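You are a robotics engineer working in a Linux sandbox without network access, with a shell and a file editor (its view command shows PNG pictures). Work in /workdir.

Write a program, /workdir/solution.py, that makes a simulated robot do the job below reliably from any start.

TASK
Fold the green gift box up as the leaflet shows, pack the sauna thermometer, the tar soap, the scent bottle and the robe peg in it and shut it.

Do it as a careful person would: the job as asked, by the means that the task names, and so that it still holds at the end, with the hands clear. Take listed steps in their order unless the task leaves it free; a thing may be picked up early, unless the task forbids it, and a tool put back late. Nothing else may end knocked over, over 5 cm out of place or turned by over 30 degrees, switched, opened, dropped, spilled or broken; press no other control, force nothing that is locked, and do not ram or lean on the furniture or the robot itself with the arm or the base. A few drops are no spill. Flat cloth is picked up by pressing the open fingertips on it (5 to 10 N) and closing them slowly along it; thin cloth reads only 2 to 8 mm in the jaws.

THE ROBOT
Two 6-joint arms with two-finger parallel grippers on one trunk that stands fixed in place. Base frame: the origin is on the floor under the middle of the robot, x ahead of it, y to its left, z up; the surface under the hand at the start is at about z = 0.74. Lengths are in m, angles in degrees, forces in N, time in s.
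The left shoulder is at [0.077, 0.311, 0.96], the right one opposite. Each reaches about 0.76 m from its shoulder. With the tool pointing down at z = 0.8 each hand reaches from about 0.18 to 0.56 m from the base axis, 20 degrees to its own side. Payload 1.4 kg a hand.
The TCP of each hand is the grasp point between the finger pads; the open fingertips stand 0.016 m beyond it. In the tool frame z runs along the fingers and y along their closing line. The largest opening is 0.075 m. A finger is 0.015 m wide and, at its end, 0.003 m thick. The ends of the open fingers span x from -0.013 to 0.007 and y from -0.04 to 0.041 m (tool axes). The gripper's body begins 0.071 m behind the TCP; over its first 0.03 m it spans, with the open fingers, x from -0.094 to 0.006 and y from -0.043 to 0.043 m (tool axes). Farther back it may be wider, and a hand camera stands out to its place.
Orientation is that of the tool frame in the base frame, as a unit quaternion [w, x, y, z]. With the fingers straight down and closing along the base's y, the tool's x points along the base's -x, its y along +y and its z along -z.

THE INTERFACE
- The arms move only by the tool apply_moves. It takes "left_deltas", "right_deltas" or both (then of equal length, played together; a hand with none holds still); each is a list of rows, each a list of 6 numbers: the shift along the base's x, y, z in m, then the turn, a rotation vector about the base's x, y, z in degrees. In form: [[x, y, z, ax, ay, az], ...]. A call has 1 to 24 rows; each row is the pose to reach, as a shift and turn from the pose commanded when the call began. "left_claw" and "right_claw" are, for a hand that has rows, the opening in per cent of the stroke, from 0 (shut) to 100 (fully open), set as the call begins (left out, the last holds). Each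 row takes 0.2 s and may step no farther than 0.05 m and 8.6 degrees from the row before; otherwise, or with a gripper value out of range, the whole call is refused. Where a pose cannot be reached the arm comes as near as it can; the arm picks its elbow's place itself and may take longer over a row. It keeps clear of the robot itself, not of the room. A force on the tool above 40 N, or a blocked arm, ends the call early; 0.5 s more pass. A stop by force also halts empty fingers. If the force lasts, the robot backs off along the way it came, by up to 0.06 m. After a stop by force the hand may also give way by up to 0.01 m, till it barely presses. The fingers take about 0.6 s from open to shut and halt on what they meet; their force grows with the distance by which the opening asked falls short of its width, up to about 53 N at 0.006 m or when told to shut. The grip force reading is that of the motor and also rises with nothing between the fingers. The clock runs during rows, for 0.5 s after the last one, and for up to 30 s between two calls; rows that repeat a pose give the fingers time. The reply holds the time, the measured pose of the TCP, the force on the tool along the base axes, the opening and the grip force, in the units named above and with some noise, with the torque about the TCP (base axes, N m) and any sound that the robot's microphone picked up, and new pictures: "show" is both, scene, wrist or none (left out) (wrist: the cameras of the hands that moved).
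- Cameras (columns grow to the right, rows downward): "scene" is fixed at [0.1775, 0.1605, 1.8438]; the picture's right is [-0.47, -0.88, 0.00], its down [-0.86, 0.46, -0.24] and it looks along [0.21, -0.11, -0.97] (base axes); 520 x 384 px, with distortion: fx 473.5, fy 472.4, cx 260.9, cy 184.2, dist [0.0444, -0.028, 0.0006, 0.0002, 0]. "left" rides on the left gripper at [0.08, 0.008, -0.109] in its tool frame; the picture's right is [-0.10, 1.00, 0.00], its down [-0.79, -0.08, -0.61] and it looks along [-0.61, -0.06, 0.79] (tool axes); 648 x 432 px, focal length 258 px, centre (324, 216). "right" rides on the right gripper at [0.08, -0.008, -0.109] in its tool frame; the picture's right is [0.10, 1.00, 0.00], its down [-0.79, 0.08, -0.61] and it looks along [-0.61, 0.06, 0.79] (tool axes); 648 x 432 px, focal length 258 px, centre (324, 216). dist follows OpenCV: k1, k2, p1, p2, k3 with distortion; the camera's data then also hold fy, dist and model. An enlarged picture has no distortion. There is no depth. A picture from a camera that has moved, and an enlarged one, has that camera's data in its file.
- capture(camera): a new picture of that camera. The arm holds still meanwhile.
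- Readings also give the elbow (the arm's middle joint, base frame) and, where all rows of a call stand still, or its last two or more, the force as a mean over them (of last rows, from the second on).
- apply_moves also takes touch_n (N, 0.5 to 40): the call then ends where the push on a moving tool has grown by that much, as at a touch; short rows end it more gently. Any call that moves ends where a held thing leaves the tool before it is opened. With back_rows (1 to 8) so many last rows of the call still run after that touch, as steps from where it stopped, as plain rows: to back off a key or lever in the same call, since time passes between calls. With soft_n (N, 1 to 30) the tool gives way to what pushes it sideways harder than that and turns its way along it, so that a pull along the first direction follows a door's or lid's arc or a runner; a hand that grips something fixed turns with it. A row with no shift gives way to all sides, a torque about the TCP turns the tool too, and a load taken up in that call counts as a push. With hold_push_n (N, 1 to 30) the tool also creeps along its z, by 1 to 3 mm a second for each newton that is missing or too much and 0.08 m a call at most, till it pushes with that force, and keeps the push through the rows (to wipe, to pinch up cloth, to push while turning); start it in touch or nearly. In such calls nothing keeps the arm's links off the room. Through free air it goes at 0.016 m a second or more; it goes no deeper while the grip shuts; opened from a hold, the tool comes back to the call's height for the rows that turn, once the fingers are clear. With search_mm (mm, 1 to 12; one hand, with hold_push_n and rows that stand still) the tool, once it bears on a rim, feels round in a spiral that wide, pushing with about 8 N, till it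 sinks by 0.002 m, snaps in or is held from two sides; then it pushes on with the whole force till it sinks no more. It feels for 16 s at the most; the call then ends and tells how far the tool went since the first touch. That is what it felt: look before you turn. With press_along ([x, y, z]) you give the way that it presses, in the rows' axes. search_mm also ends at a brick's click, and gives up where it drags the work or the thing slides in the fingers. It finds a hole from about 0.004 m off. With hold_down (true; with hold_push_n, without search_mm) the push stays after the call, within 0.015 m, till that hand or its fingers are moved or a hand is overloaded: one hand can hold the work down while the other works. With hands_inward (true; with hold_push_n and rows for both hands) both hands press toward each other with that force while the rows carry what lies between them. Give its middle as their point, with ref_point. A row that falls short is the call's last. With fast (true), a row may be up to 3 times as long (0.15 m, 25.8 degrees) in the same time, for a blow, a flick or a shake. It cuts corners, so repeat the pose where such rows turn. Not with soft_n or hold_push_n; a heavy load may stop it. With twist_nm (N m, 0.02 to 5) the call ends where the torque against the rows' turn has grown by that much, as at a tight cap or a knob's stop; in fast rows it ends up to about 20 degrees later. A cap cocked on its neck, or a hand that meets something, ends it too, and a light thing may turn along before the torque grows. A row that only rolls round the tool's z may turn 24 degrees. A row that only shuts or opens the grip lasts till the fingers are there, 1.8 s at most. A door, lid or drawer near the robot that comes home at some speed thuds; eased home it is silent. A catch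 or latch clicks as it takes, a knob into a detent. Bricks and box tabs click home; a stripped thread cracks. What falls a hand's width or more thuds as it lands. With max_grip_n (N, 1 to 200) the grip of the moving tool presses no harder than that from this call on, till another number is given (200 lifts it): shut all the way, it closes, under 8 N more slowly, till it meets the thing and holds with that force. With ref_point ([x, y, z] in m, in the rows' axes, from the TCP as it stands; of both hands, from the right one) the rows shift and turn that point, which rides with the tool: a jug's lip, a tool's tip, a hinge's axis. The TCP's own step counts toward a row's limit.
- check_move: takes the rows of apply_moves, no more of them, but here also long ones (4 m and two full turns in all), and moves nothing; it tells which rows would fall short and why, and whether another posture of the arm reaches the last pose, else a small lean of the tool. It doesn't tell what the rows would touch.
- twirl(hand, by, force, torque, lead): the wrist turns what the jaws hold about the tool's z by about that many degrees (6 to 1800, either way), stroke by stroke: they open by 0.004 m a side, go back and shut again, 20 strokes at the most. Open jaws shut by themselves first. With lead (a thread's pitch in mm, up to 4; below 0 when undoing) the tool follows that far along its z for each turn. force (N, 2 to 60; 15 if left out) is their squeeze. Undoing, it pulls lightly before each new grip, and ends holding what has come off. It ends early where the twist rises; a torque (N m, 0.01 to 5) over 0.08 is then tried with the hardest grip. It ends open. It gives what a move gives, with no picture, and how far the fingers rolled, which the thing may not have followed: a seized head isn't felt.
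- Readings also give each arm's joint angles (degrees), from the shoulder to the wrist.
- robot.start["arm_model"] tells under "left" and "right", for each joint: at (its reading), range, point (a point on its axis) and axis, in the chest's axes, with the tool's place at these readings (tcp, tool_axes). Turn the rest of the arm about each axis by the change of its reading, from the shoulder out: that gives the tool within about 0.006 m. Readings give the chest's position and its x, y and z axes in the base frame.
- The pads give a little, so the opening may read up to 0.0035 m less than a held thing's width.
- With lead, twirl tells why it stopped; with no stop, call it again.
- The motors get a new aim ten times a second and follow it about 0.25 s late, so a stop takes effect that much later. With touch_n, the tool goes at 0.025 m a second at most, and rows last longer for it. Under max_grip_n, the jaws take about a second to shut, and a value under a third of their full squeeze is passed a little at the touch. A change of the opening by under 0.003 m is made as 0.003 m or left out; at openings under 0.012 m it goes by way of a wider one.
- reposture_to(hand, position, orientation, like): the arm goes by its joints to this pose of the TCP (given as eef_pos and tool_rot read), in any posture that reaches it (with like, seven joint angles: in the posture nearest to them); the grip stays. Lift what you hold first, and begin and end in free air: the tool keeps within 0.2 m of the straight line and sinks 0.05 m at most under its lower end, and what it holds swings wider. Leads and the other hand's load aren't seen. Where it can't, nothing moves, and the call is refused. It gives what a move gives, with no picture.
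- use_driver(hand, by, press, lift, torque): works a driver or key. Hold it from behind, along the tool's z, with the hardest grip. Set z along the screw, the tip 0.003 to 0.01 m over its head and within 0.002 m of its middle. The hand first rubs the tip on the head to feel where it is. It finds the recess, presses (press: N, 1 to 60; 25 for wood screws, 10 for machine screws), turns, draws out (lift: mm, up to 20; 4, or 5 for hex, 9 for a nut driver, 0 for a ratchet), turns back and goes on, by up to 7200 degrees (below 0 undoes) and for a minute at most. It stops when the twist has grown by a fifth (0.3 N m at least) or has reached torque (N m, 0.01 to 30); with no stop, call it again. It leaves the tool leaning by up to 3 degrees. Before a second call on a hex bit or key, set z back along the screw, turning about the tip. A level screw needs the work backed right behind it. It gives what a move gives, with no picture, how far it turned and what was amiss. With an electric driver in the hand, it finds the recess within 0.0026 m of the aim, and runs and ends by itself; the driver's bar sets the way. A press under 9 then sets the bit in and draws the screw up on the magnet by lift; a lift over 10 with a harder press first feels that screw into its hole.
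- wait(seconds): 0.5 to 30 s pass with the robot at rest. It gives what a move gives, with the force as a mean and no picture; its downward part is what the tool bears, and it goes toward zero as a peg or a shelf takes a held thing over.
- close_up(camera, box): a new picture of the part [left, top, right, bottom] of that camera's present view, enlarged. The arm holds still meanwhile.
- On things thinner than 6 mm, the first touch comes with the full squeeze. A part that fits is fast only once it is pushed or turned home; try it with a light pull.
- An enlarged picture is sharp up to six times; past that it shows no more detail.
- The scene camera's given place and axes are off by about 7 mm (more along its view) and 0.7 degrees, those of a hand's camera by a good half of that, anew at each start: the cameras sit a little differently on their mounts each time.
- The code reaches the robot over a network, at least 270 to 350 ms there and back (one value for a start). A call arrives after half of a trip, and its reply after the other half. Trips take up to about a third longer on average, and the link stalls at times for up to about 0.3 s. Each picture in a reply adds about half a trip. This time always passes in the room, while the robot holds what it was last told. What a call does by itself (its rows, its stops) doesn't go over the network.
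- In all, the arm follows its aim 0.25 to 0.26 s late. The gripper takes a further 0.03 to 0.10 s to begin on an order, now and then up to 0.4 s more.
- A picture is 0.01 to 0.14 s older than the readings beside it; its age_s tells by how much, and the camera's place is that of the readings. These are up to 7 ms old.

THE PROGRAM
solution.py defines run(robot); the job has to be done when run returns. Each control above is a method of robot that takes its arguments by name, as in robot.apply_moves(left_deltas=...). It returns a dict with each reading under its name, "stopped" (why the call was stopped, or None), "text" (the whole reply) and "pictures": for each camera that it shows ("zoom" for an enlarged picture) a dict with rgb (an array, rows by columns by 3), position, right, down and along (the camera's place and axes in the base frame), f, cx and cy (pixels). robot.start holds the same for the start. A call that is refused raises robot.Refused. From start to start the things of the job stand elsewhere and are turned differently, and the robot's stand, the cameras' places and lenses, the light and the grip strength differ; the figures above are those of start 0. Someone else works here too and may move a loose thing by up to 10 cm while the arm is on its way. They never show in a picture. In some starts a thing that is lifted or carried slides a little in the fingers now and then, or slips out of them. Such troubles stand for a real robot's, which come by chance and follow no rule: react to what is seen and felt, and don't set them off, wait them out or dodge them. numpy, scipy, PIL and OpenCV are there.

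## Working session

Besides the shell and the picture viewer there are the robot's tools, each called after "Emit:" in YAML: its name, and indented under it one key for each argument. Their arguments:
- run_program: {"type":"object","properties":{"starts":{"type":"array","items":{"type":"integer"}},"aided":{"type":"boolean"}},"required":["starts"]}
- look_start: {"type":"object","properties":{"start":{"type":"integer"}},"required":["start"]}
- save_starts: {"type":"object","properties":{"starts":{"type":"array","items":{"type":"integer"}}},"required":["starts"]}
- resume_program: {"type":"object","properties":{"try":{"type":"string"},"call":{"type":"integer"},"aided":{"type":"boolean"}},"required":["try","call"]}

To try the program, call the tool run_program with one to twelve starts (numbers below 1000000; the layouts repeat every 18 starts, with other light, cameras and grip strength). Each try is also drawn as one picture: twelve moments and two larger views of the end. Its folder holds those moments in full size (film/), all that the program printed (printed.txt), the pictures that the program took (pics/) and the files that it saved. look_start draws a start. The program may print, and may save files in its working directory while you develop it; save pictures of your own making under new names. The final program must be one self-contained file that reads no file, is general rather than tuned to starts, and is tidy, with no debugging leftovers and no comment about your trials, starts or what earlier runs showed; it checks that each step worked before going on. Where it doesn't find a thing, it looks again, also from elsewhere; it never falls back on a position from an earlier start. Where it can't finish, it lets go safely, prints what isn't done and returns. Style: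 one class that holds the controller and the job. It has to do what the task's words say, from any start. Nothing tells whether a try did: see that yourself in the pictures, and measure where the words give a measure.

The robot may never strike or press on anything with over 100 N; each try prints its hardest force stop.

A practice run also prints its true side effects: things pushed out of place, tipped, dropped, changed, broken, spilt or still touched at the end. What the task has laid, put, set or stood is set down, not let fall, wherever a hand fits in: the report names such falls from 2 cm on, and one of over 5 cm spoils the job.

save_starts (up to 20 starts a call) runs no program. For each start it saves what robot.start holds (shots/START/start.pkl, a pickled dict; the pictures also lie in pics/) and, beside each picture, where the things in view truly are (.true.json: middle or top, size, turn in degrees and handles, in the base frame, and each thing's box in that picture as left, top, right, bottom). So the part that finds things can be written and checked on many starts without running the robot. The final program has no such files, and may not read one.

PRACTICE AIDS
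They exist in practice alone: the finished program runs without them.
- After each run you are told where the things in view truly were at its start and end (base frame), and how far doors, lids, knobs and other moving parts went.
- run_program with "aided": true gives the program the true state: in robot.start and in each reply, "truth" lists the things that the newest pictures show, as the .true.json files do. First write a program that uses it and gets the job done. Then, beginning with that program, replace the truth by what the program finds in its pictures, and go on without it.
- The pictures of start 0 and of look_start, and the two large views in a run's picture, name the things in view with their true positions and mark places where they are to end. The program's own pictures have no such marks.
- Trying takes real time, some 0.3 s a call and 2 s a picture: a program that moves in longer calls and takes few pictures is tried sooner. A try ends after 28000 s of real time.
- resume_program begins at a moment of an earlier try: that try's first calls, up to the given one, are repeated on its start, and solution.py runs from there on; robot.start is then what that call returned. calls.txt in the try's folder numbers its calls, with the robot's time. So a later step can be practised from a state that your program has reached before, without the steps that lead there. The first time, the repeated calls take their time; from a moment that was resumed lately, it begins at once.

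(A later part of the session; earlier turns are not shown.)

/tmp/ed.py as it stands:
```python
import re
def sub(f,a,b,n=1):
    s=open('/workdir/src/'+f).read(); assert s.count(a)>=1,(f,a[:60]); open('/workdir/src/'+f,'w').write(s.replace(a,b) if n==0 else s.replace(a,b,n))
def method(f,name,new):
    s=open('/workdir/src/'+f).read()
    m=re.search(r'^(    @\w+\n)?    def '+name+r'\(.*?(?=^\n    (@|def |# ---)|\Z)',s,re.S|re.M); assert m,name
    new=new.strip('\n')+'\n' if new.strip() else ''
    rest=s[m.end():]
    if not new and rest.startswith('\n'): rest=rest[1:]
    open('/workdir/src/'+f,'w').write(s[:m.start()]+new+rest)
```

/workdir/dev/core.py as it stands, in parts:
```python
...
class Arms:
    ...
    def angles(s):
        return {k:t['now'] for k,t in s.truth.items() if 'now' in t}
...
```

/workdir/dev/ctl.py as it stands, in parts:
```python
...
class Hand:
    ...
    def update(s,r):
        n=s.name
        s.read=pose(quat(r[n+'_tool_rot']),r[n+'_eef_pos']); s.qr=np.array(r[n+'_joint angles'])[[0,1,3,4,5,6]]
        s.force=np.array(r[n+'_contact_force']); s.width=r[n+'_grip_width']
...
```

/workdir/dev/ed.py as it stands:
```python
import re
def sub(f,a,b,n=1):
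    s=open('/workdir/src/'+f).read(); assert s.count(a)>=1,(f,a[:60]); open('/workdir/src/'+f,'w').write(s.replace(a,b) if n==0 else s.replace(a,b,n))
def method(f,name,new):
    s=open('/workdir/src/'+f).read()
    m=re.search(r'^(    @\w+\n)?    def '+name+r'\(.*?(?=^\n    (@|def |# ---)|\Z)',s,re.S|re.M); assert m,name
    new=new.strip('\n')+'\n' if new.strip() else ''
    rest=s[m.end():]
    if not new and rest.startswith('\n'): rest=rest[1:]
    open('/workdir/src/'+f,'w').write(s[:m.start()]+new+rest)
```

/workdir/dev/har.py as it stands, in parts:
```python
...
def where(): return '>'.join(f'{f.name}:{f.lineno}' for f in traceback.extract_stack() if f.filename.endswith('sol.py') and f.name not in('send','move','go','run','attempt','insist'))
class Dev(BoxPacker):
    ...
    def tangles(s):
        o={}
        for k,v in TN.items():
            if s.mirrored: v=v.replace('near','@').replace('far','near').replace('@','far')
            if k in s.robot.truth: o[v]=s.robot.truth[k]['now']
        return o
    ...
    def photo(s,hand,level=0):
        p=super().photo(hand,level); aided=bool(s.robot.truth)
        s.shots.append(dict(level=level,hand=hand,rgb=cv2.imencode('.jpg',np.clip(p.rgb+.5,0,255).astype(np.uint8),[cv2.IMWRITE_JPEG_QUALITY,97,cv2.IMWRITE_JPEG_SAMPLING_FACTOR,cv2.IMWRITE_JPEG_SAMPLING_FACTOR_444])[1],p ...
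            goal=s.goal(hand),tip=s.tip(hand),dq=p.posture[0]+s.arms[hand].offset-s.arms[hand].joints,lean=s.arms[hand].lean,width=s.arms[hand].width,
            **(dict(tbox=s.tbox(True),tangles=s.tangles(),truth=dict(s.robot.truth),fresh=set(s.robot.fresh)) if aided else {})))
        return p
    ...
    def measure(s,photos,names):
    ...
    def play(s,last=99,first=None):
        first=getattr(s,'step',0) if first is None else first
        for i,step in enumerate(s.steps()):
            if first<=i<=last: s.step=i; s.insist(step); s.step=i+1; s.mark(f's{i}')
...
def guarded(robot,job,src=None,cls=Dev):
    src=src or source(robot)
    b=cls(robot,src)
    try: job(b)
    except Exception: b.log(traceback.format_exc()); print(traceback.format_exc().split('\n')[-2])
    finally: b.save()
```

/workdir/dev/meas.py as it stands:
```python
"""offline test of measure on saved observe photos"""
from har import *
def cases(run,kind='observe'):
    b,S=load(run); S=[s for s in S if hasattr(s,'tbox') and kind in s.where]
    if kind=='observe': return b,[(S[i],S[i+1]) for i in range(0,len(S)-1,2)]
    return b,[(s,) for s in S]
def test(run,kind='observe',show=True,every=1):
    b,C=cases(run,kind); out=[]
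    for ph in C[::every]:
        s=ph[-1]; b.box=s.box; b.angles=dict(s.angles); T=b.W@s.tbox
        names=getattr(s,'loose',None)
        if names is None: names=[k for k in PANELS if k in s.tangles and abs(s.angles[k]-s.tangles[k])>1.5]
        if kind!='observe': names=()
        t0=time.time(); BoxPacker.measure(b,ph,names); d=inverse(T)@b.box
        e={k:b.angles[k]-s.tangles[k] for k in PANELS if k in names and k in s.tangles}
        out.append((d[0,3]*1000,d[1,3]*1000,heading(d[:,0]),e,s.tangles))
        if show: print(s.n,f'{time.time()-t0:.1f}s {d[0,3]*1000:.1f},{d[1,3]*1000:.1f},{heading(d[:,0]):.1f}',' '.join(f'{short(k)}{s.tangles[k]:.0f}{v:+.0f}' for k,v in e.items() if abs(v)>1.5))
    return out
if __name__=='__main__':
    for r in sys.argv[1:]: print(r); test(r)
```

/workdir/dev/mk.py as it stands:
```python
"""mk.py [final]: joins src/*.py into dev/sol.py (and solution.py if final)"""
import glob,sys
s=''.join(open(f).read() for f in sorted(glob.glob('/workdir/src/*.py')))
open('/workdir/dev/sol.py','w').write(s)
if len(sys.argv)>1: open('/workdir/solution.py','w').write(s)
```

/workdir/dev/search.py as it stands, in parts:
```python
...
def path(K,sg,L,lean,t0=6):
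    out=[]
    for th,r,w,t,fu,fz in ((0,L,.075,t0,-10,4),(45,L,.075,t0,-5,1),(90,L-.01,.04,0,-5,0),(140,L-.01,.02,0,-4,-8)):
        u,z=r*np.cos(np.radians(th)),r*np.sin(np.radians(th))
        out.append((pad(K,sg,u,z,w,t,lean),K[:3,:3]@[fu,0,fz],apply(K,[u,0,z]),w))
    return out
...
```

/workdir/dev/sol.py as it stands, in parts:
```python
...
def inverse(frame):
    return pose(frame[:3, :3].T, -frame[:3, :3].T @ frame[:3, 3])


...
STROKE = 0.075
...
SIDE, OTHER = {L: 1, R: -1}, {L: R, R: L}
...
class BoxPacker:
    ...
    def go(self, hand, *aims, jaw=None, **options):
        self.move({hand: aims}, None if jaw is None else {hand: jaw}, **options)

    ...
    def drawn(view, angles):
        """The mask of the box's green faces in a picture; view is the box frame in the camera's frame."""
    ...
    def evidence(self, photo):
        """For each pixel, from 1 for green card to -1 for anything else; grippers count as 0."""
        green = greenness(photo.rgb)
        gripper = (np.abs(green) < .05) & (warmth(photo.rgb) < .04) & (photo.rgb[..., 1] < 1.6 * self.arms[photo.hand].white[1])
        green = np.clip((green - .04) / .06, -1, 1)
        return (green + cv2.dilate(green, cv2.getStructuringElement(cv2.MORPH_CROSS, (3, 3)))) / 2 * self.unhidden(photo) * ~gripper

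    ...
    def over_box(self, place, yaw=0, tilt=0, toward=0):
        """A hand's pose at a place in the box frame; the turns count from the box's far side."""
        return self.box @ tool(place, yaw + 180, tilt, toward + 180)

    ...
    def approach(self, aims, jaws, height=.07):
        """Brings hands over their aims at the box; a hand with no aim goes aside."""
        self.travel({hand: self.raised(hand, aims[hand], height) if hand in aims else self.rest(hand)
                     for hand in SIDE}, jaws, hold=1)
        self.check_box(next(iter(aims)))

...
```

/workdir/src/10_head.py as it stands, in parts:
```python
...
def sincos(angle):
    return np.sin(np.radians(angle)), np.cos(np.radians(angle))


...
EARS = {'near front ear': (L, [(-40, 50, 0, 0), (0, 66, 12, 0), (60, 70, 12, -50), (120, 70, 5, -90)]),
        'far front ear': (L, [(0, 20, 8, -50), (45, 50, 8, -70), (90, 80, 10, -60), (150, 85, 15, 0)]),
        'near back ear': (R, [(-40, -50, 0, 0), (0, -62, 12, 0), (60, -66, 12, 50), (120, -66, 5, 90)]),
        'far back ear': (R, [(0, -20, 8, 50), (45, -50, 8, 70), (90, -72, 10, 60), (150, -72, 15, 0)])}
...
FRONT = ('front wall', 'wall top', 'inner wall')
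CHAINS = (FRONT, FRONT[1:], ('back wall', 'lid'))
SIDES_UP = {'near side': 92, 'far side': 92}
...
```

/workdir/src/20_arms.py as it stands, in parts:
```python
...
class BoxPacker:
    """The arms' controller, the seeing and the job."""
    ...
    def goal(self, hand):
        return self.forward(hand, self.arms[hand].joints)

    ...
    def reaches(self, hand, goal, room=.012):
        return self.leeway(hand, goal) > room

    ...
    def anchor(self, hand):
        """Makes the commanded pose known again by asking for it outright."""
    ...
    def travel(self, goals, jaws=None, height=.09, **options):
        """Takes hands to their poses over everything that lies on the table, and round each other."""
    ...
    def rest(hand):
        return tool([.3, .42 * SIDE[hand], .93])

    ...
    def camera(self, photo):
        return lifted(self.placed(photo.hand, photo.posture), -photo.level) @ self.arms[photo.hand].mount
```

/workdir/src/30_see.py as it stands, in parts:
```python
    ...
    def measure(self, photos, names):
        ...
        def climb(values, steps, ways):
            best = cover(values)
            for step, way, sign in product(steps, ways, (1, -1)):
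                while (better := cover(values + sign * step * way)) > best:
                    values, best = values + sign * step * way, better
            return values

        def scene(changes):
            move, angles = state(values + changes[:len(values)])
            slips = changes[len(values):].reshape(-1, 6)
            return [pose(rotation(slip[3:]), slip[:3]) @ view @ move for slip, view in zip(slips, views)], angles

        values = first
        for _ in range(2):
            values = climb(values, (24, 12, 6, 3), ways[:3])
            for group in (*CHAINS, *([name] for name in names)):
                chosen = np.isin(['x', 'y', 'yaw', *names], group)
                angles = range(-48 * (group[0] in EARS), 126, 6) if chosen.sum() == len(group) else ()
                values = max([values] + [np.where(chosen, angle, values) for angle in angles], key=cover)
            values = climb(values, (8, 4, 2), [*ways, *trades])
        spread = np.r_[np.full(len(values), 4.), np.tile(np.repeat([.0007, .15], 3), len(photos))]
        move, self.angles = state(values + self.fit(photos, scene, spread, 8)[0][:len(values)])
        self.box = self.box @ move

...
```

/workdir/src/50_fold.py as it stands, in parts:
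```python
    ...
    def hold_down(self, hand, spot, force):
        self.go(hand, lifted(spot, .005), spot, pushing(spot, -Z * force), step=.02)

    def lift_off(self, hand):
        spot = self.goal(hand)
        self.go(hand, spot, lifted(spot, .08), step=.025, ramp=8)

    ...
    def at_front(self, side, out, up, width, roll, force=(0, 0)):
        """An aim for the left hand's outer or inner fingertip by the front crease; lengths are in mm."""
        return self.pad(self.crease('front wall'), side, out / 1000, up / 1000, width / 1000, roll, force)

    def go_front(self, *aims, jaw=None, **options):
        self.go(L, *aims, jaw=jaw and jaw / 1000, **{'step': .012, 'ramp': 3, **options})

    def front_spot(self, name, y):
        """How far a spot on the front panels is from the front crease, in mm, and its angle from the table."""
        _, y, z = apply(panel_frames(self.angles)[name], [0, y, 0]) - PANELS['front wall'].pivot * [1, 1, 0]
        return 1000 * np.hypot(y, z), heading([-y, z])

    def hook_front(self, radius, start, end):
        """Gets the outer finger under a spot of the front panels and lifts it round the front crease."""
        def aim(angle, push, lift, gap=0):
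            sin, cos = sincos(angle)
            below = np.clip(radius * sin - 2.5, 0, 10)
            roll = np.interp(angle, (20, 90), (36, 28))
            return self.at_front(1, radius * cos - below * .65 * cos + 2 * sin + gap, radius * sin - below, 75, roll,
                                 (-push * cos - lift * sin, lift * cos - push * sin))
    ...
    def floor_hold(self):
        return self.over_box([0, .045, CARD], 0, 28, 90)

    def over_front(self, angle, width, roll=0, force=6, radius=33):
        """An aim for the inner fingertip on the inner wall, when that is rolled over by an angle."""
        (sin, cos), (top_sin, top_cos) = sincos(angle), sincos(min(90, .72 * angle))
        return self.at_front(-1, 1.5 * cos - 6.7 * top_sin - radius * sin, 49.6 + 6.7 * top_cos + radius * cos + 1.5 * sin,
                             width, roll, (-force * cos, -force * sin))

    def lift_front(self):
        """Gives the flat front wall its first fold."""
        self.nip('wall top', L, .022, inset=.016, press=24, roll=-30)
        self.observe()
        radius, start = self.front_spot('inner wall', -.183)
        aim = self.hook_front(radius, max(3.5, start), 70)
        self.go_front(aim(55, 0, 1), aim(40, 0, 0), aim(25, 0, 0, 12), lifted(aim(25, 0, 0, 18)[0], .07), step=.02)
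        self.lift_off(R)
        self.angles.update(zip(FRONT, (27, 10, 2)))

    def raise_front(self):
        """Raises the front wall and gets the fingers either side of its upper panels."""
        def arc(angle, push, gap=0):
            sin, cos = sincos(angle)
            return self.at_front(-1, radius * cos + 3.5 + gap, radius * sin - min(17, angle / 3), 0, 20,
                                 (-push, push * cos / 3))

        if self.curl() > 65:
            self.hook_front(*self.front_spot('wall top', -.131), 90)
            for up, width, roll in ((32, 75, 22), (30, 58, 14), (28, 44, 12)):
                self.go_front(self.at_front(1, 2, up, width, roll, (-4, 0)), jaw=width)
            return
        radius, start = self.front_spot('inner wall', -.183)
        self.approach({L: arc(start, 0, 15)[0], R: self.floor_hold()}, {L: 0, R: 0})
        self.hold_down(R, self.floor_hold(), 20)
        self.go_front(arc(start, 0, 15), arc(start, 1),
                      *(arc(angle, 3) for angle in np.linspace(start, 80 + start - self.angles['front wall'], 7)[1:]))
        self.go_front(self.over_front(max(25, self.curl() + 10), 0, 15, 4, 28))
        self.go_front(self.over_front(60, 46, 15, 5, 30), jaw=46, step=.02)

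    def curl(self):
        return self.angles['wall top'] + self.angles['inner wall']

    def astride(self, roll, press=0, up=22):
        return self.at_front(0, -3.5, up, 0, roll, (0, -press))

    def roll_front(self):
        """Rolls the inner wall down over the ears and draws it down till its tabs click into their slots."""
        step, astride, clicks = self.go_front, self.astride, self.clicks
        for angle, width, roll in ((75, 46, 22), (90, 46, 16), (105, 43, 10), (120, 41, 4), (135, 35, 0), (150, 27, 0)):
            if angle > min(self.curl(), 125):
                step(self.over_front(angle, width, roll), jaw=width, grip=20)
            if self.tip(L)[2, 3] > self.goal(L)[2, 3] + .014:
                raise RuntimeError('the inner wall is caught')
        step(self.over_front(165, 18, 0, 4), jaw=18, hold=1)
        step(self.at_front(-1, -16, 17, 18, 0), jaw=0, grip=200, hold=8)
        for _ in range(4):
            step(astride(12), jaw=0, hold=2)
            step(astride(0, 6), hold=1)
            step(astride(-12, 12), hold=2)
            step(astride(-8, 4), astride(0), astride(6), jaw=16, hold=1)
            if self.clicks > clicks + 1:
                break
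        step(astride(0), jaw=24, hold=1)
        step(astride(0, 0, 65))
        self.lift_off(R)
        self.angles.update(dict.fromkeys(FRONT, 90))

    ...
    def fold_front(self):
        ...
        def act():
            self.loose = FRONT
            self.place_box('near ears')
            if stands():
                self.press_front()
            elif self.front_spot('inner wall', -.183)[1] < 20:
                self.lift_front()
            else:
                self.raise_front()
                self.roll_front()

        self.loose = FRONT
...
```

```bash
cd /workdir && cat > /tmp/c.py <<'E'
from meas import *
b,C=cases('117_start230')
for ph in C:
    s=ph[-1]
    if s.n<300: continue
    ev=[b.evidence(p) for p in ph]
    def cover(box,ang): return round(sum(e[b.drawn(inverse(b.camera(p))@box,ang)>0].sum() for p,e in zip(ph,ev)))
    tr={k:s.tangles[k] for k in FRONT}
    b.box=s.box; b.angles=dict(s.angles); BoxPacker.measure(b,ph,FRONT); f=cover(b.box,b.angles); a=[round(b.angles[k]) for k in FRONT]
    b.box=b.W@s.tbox; b.angles={**s.angles,**tr}; BoxPacker.measure(b,ph,FRONT)
    print(s.n,'true',[round(v) for v in tr.values()],'prior',[round(s.angles[k]) for k in FRONT],'found',a,f,'from truth',[round(b.angles[k]) for k in FRONT],cover(b.box,b.angles))
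E
tools/py /tmp/c.py
```

```text
305 true [50, 47, 41] prior [25, 6, 9] found [18, 10, 13] 59172 from truth [48, 51, 38] 70910
317 true [50, 47, 41] prior [18, 11, 14] found [47, 11, 23] 66965 from truth [48, 34, 57] 67946
353 true [23, 46, 41] prior [90, 90, 90] found [23, 42, 45] 92970 from truth [23, 51, 35] 92720
390 true [52, 17, 27] prior [90, 90, 90] found [49, 94, 87] 88713 from truth [53, 18, 25] 88012
400 true [52, 14, 22] prior [49, 93, 87] found [52, 9, 26] 68126 from truth [53, 12, 22] 67697
410 true [52, 14, 22] prior [51, 10, 27] found [52, 18, 17] 66751 from truth [53, 9, 25] 66749
446 true [32, 21, 31] prior [90, 90, 90] found [30, 27, 28] 97116 from truth [30, 26, 29] 97093
482 true [32, 17, 28] prior [90, 90, 90] found [30, 22, 25] 98396 from truth [31, 18, 28] 98312
518 true [32, 17, 28] prior [90, 90, 90] found [29, 48, -7] 97764 from truth [31, 16, 29] 97691
554 true [32, 17, 28] prior [90, 90, 90] found [30, 29, 17] 98037 from truth [30, 23, 23] 98018
```

```bash
cd /workdir && python3 - <<'E'
import sys; sys.path.insert(0,'dev')
from ed import *
method('50_fold.py','go_front','''
    def go_front(self, *aims, jaw=None, **options):
        """Moves the left hand at the front wall, where it does no harm if the card slips in the fingers."""
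        step, hold = partial(self.go, L, *aims, jaw=jaw and jaw / 1000), (self.goal(R), self.arms[R].wrench)
        options = {'step': .012, 'ramp': 3, **options}
        try:
            step(**options)
        except RuntimeError as trouble:
            if 'left the tool' not in str(trouble):
                raise
            self.anchor(L)
            self.anchor(R)
            self.go(R, hold)
            step(**options)
''')
method('50_fold.py','raise_front','''
    def raise_front(self):
        """Raises the front wall by the inner wall's end and gets the fingers either side of its top."""
        def arc(angle, push, gap=0):
            sin, cos = sincos(angle)
            return self.at_front(-1, radius * cos + 3.5 + gap, radius * sin - min(17, angle / 3), 0, 20,
                                 (-push, push * cos / 3))

        radius, start = self.front_spot('inner wall', -.183)
        self.approach({L: arc(start, 0, 15)[0], R: self.floor_hold()}, {L: 0, R: 0})
        self.hold_down(R, self.floor_hold(), 20)
        self.go_front(arc(start, 0, 15), arc(start, 1),
                      *(arc(angle, 3) for angle in np.linspace(start, 80 + start - self.angles['front wall'], 7)[1:]))
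        self.go_front(self.over_front(max(25, self.curl() + 10), 0, 15, 4, 28))
        self.go_front(self.over_front(60, 46, 15, 5, 30), jaw=46, step=.02)
        for angle, roll in ((75, 22), (90, 16)):
            self.go_front(self.over_front(angle, 46, roll), jaw=46, grip=20)

    def raise_curled_front(self):
        """Raises a front wall whose top is already curled, and reaches over the inner wall's end."""
        self.hook_front(*self.front_spot('wall top', -.131), 90)
        steep = np.interp(self.curl(), (30, 90), (66, 32))
        for up, width, roll in ((41, 75, steep), (41, 64, steep), (41, 54, steep), (41, 44, steep), (36, 44, 24)):
            self.go_front(self.at_front(1, 2, up, width, roll, (-3, 0)), jaw=width, grip=20)
''')
sub('50_fold.py','''        for angle, width, roll in ((75, 46, 22), (90, 46, 16), (105, 43, 10), (120, 41, 4), (135, 35, 0), (150, 27, 0)):
            if angle > min(self.curl(), 125):
                step(self.over_front(angle, width, roll), jaw=width, grip=20)
''','''        for angle, width, roll in ((105, 43, 10), (120, 41, 4), (135, 35, 0), (150, 27, 0)):
            step(self.over_front(angle, width, roll, np.clip((angle - self.curl()) / 13, 0, 6)), jaw=width)
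''')
sub('50_fold.py','''        self.lift_off(R)
        self.angles.update(dict.fromkeys(FRONT, 90))
''','''        self.lift_off(R)
        self.angles.update(dict.fromkeys(FRONT, 90 if self.clicks > clicks else 45))
''')
sub('50_fold.py','''            else:
                self.raise_front()
                self.roll_front()''','''            else:
                self.raise_front() if self.curl() < 32 else self.raise_curled_front()
                self.roll_front()''')
sub('30_see.py','''        values = first
        for _ in range(2):
            values = climb(values, (24, 12, 6, 3), ways[:3])
            for group in (*CHAINS, *([name] for name in names)):
                chosen = np.isin(['x', 'y', 'yaw', *names], group)
                angles = range(-48 * (group[0] in EARS), 126, 6) if chosen.sum() == len(group) else ()
                values = max([values] + [np.where(chosen, angle, values) for angle in angles], key=cover)
            values = climb(values, (8, 4, 2), [*ways, *trades])
''','''        def scan(values, *groups):
            chosen = [np.isin(['x', 'y', 'yaw', *names], group) for group in groups]
            if np.sum(chosen) < sum(map(len, groups)):
                return values
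            angles = product(range(-48 * (groups[0][0] in EARS), 126, 6 * len(groups)), repeat=len(groups))
            return max([values] + [np.select(chosen, choice, values) for choice in angles], key=cover)

        def settle(values):
            for _ in range(2):
                values = climb(values, (24, 12, 6, 3), ways[:3])
                for groups in (*CHAINS, *([[name]] for name in names)):
                    values = scan(values, *groups)
                values = climb(values, (8, 4, 2), [*ways, *trades])
            return values

        starts = np.unique([first, *(scan(first, *groups) for groups in CHAINS)], axis=0)
        values = max(map(settle, starts), key=cover)
''')
sub('10_head.py',"CHAINS = (FRONT, FRONT[1:], ('back wall', 'lid'))","CHAINS = ((FRONT[:1], FRONT[1:]), (['back wall'], ['lid']))")
E
python3 dev/mk.py; time tools/py /tmp/c.py; cat > /tmp/d.py <<'E'
from meas import *
for r in ('112_start194','117_start216','117_start226','117_start219','117_start217'):
  b,C=cases(r); o=[]
  for ph in C:
    s=ph[-1]
    if 'lid' in s.loose or 'wall top' in s.loose:
      b.box=s.box; b.angles=dict(s.angles); BoxPacker.measure(b,ph,s.loose); o.append(' '.join(f'{s.tangles.get(k,-99):.0f}{b.angles[k]-s.tangles.get(k,0):+.0f}' for k in s.loose))
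  print(r,' | '.join(o))
E
time tools/py /tmp/d.py
```

```text
305 true [50, 47, 41] prior [25, 6, 9] found [48, 48, 42] 70944 from truth [48, 51, 38] 70910
317 true [50, 47, 41] prior [18, 11, 14] found [52, -12, 39] 66854 from truth [47, 35, 56] 68183
353 true [23, 46, 41] prior [90, 90, 90] found [25, 17, 69] 93429 from truth [23, 46, 40] 92908
390 true [52, 17, 27] prior [90, 90, 90] found [52, 26, 19] 87794 from truth [52, 21, 22] 87817
400 true [52, 14, 22] prior [49, 93, 87] found [51, 21, 91] 68738 from truth [51, 48, 65] 68594
410 true [52, 14, 22] prior [51, 10, 27] found [52, 14, 21] 66890 from truth [50, 64, 52] 68024
446 true [32, 21, 31] prior [90, 90, 90] found [32, 9, 44] 97141 from truth [29, 34, 21] 97119
482 true [32, 17, 28] prior [90, 90, 90] found [30, 22, 25] 98396 from truth [31, 18, 28] 98312
518 true [32, 17, 28] prior [90, 90, 90] found [29, 48, -7] 97764 from truth [31, 16, 29] 97691
554 true [32, 17, 28] prior [90, 90, 90] found [30, 29, 17] 98037 from truth [31, 17, 28] 98038
112_start194 -0-1 7-2 -0+7 | 26-1 10+2 2+1 | 90-2 80-2 100+12 | 0+0 -0-0 | 0+13 -0+2 | 49-14 38+22 | 49-16 40+26 | 50-17 41+27 | 49-13 41+21 | 49-16 41+26
117_start216 -0-2 8+3 0+1 | 26-1 11+2 3+1 | 90-1 81+15 98-5 | 0+18 -0-3 | 88-1 95-2 85+3
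117_start226 0-1 8-2 0+5 | 27-1 10-1 2+2 | 90-1 80+9 99+1 | 0+16 -0-1 | 88+0 95-2 85+3
117_start219 -0-1 9-1 -0+2 | 26-1 11+1 2+2 | 90-0 83+21 96-13 | 0+13 -0+3 | 88-1 95-3 85-24
117_start217 -0-1 8-3 -1+7 | 25-1 11-4 1+8 | 90-1 80-5 99-12 | 0+15 -0-0 | 88-0 95-2 85+3
real	0m44.661s
user	0m44.458s
sys	0m0.311s

real	0m53.757s
user	0m53.372s
sys	0m0.568s
```

```bash
cd /workdir && python3 - <<'E'
import sys; sys.path.insert(0,'dev')
from ed import *
method('30_see.py','observe','''
    def observe(self):
        """Looks at the box with both hands and notes its pose and its creases' angles."""
        def view(hand, x, y, yaws):
            views = (self.over_box([x, y + out * SIDE[hand], up], -yaw * SIDE[hand])
                     for out in (0, .04, -.04, .08, .12) for up in (.17, .14) for yaw in yaws)
            return next((view for view in views if self.reaches(hand, view, .02)), self.rest(hand))

        upright, raised = self.angles['front wall'] > 70, 'lid' in self.loose
        ears = any(name in EARS for name in self.loose)
        self.travel({L: view(L, 0, -.04 if upright and not raised else -.12, (80, 50)),
                     R: view(R, 0, .34 if raised else .22 if ears else .26, (80, 50))},
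                    dict.fromkeys(SIDE, 0 if ears else STROKE), hold=2)
        photos = [self.photo(L), self.photo(R)]
        if 'wall top' in self.loose:
            self.travel({L: view(L, .07, -.11, (0, 20))}, hold=2)
            photos.append(self.photo(L))
        self.measure(photos, self.loose)
''')
E
python3 dev/mk.py; cat > solution.py <<'E'
import sys; sys.path.insert(0,'/workdir/dev')
from har import *
class D(Dev):
    plan=[90,135,165]
    def over_front(s,angle,*a):
        if s.plan and angle==s.plan[0]: s.plan=s.plan[1:]; raise RuntimeError('injected')
        return super().over_front(angle,*a)
def run(robot): guarded(robot, lambda b:b.play(7),cls=D)
E
```

```text
(no output)
```

Emit:
resume_program:
  try: "117_start230"
  call: 262
  aided: true

```text
start 230: the program ran to its end; ended at 1176 s after 254 calls; force stops 2, the hardest at 40 N; side effects: none; picture: runs/118_start230/film.png
truly, at the start (base frame, m): green gift box middle [0.365, -0.029, 0.741], turned -174.0 degrees; sauna thermometer middle [0.694, 0.162, 0.752], turned 120.0 degrees; green gift box inside top [0.365, -0.031, 0.743], turned -174.0 degrees; tar soap middle [0.257, 0.306, 0.752], turned -16.0 degrees; scent bottle middle [0.486, -0.429, 0.752], turned 154.0 degrees; robe peg middle [0.285, -0.439, 0.755], turned 101.0 degrees; green gift box wall top middle [0.351, 0.103, 0.742], turned to 0.0 degrees (shut 90.0, open 0.0); green gift box front wall middle [0.354, 0.076, 0.742], turned to 0.0 degrees (shut 90.0, open 0.0); green gift box inner wall middle [0.348, 0.13, 0.742], turned to 0.0 degrees (shut 90.0, open 0.0); green gift box back wall middle [0.376, -0.134, 0.741], turned to 0.0 degrees (shut 90.0, open 0.0); green gift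 box lid middle [0.386, -0.234, 0.742], turned to -0.0 degrees (shut 90.0, open 0.0); green gift box right front ear middle [0.229, 0.064, 0.742], turned to 0.0 degrees (shut 90.0, open 0.0); green gift box right lid wing middle [0.272, -0.25, 0.741], turned to 0.0 degrees (shut 90.0, open 0.0); green gift box right back ear middle [0.251, -0.147, 0.741], turned to 0.0 degrees (shut 90.0, open 0.0); green gift box lid flap middle [0.396, -0.33, 0.742], turned to 0.0 degrees (shut 90.0, open 0.0); green gift box right side middle [0.24, -0.042, 0.741], turned to 0.0 degrees (shut 90.0, open 0.0)
truly, at the end (base frame, m): green gift box middle [0.406, 0.045, 0.741], turned 176.0 degrees; sauna thermometer middle [0.694, 0.162, 0.752], turned 120.0 degrees; green gift box inside top [0.406, 0.043, 0.743], turned 176.0 degrees; tar soap middle [0.329, 0.416, 0.752], turned 25.0 degrees; scent bottle middle [0.486, -0.429, 0.752], turned 154.0 degrees; robe peg middle [0.285, -0.439, 0.755], turned 101.0 degrees; green gift box wall top middle [0.412, 0.123, 0.79], turned to 87.1 degrees (shut 90.0, open 0.0); green gift box inner wall middle [0.412, 0.12, 0.766], turned to 92.0 degrees (shut 90.0, open 0.0); green gift box front wall middle [0.412, 0.127, 0.766], turned to 89.4 degrees (shut 90.0, open 0.0); green gift box lid flap middle [0.382, -0.256, 0.742], turned to 0.1 degrees (shut 90.0, open 0.0); green gift box lid middle [0.39, -0.161, 0.741], turned to -0.0 degrees (shut 90.0, open 0.0); green gift box right side middle [0.305, 0.053, 0.766], turned to 90.0 degrees (shut 90.0, open 0.0); green gift box left side middle [0.507, 0.037, 0.766], turned to 90.4 degrees (shut 90.0, open 0.0); green gift box right back ear middle [0.326, -0.026, 0.765], turned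 to 92.4 degrees (shut 90.0, open 0.0); green gift box left back ear middle [0.474, -0.043, 0.765], turned to 79.8 degrees (shut 90.0, open 0.0); green gift box left lid wing middle [0.505, -0.173, 0.742], turned to 0.1 degrees (shut 90.0, open 0.0)
truly, parts that move: green gift box wall top turns from 90 (shut) to 0 (open) degrees: 0 at the start, -0.3 to 97.2 on the way, 87.1 at the end; green gift box front wall turns from 90 (shut) to 0 (open) degrees: 0 at the start, -1.1 to 91.6 on the way, 89.4 at the end; green gift box inner wall turns from 90 (shut) to 0 (open) degrees: 0 at the start, -2.7 to 110 on the way, 92 at the end; green gift box back wall turns from 90 (shut) to 0 (open) degrees: 0 at the start, -1.5 to 0.3 on the way, -0 at the end; green gift box lid turns from 90 (shut) to 0 (open) degrees: -0 at the start, -0.3 to 1.2 on the way, -0 at the end; green gift box right front ear turns from 90 (shut) to 0 (open) degrees: 0 at the start, -77.4 to 159.9 on the way, 89.6 at the end; green gift box right lid wing turns from 90 (shut) to 0 (open) degrees: 0 at the start, 0 to 0.2 on the way, 0.2 at the end; green gift box right back ear turns from 90 (shut) to 0 (open) degrees: 0 at the start, -77.4 to 163.9 on the way, 92.4 at the end
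```

```bash
cd /workdir && W=110 tools/wl 118_start230 283 420 | grep -v "let_\|hold\|shif\|lift\|b\[.*\] r\[" | sed 's/ b\[[-0-9 ]*\]//' | head -90
```

```text
286 684s] seen 0.406,0.051,176 e-1,-1,-0.1 front=26 wt=11 iw=2(+4)
290 rais54 front=80 wt=19 iw=7 l[-1 8 6]w0F3
291 rais56 front=91 wt=24 iw=10 l[0 9 3]w0F4
292 rais57 wt=42 iw=14 nfe=92 l[-1 7 2]w46F6
293 rais59 wt=58 l[-1 5 -1]w46F6
293 703s] TROUBLE injected | attempt:1820>act:1715>raise_front:1659>over_front:6
305 727s] seen 0.406,0.050,176 e-0,-3,-0.3 front=50(-3) wt=29(+93) iw=2(+62)
307 736s] check err 5,1,0.4
309 hook21 front=54 l[2 7 -2]w75F2
310 hook22 front=90 l[2 3 1]w75F6
311 rais66 front=89 l[3 3 0]w75F5
312 rais66 l[2 4 3]w66F3
313 rais66 front=90 l[2 4 3]w54F2
314 rais66 wt=25 l[2 6 7]w46F5
315 rais66 wt=32 l[1 5 12]w46F7
316 roll78 front=88 wt=44 iw=7 l[1 5 12]w46F6
317 754s] TEXT ['stopped in row 1 (left hand): the held thing left the tool; the commanded pose is now the mea
317 roll78 front=58 wt=28 iw=2 l[0 0 0]w40F0
321 roll78 front=60 l[1 -7 4]w40F4
321 759s] TROUBLE injected | attempt:1820>act:1716>roll_front:1678>over_front:6
333 783s] seen 0.405,0.039,176 e-1,-0,-0.2 front=51(-4) wt=29(+96) iw=2(+58)
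345 812s] seen 0.407,0.047,176 e0,-2,-0.2 wt=29(+96) iw=2(+55)
347 819s] check err 5,0,0.4
349 hook21 front=54 l[3 7 -3]w75F2
350 hook22 front=90 l[3 2 1]w75F6
351 rais66 l[3 2 0]w75F3
352 rais66 l[2 3 3]w64F2
353 rais66 l[3 4 3]w56F6
354 rais66 wt=22 l[2 5 6]w45F7
355 rais66 wt=29 l[1 4 12]w44F8
356 835s] TEXT ['stopped in row 3 (left hand): the held thing left the tool; the commanded pose is now the mea
356 roll78 front=57 l[0 0 0]w43F1
360 roll78 l[1 -6 1]w43F5
361 roll78 l[2 -6 -1]w40F6
362 roll78 l[2 -7 1]w34F5
363 roll78 front=59 l[1 -5 3]w29F2
363 844s] TROUBLE injected | attempt:1820>act:1716>roll_front:1681>over_front:6
375 869s] seen 0.406,0.031,176 e0,-1,-0.1 wt=29(+101) iw=3(+54)
387 898s] seen 0.408,0.046,176 e0,-3,-0.2 wt=29(+98) iw=3(+53)
389 905s] check err 4,0,0.4
391 hook21 front=55 l[4 7 -3]w75F4
392 hook22 front=90 l[3 2 1]w75F7
393 rais66 l[3 3 0]w75F4
394 rais66 l[3 4 3]w64F4
395 rais66 l[2 4 3]w54F3
396 rais66 wt=25 l[2 6 7]w46F4
397 rais66 wt=32 l[1 5 12]w46F8
398 roll78 wt=44 iw=7 l[0 5 12]w46F8
399 923s] TEXT ['stopped in row 1 (left hand): the held thing left the tool; the commanded pose is now the mea
399 roll78 front=58 wt=28 iw=2 l[0 0 0]w42F2
400 924s] TEXT ['stopped (left hand): the held thing left the tool; the commanded pose is now the measured one
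403 roll78 l[1 -4 2]w42F2
404 roll78 l[2 -7 0]w34F7
405 roll78 l[2 -6 2]w27F2
406 933s] TEXT ['stopped in row 3 (left hand): the held thing left the tool; the commanded pose is now the mea
406 roll81 front=58 l[0 0 0]w18F2
410 roll81 front=54 wt=31 l[4 -13 2]w18F4
411 roll82 front=84 wt=11 iw=-3 l[4 5 11]w3F6
412 roll84 front=74 wt=9 l[4 4 4]w3F3
413 roll85 front=84 l[5 8 6]w3F9
414 roll86 front=91 wt=14 nfe=92 l[5 11 6]w4F16
415 roll87 front=59 wt=27 iw=2 l[1 -2 0]w17F5
416 roll84 front=75 wt=6 iw=-2 l[1 5 3]w2F5
417 roll85 front=86 l[0 8 4]w2F11
418 roll86 front=92 wt=11 nfe=115 ffe=115 l[1 12 5]w3F17
419 roll87 front=61 wt=21 iw=1 nfe=91 ffe=93 l[1 -2 0]w16F5
420 roll84 front=76 wt=5 iw=-1 l[0 5 3]w2F5
```

```bash
cd /workdir; ls; wc -l src/*.py; cat solution.py; ls runs | tail -20
```

```text
bak
dev
pics
runs
shots
solution.py
src
start0
tools
view
   368 src/10_head.py
   322 src/20_arms.py
   357 src/30_see.py
    84 src/35_things.py
   276 src/40_handle.py
   312 src/50_fold.py
    94 src/60_lid.py
    77 src/70_job.py
     4 src/90_run.py
  1894 total
import sys; sys.path.insert(0,'/workdir/dev')
from har import *
class D(Dev):
    plan=[90,135,165]
    def over_front(s,angle,*a):
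        if s.plan and angle==s.plan[0]: s.plan=s.plan[1:]; raise RuntimeError('injected')
        return super().over_front(angle,*a)
def run(robot): guarded(robot, lambda b:b.play(7),cls=D)
111_start189
111_start192
111_start193
111_start194
112_start194
112_start197
113_start194
114_start211
115_start197
116_start197
117_start215
117_start216
117_start217
117_start219
117_start224
117_start226
117_start227
117_start229
117_start230
118_start230
```

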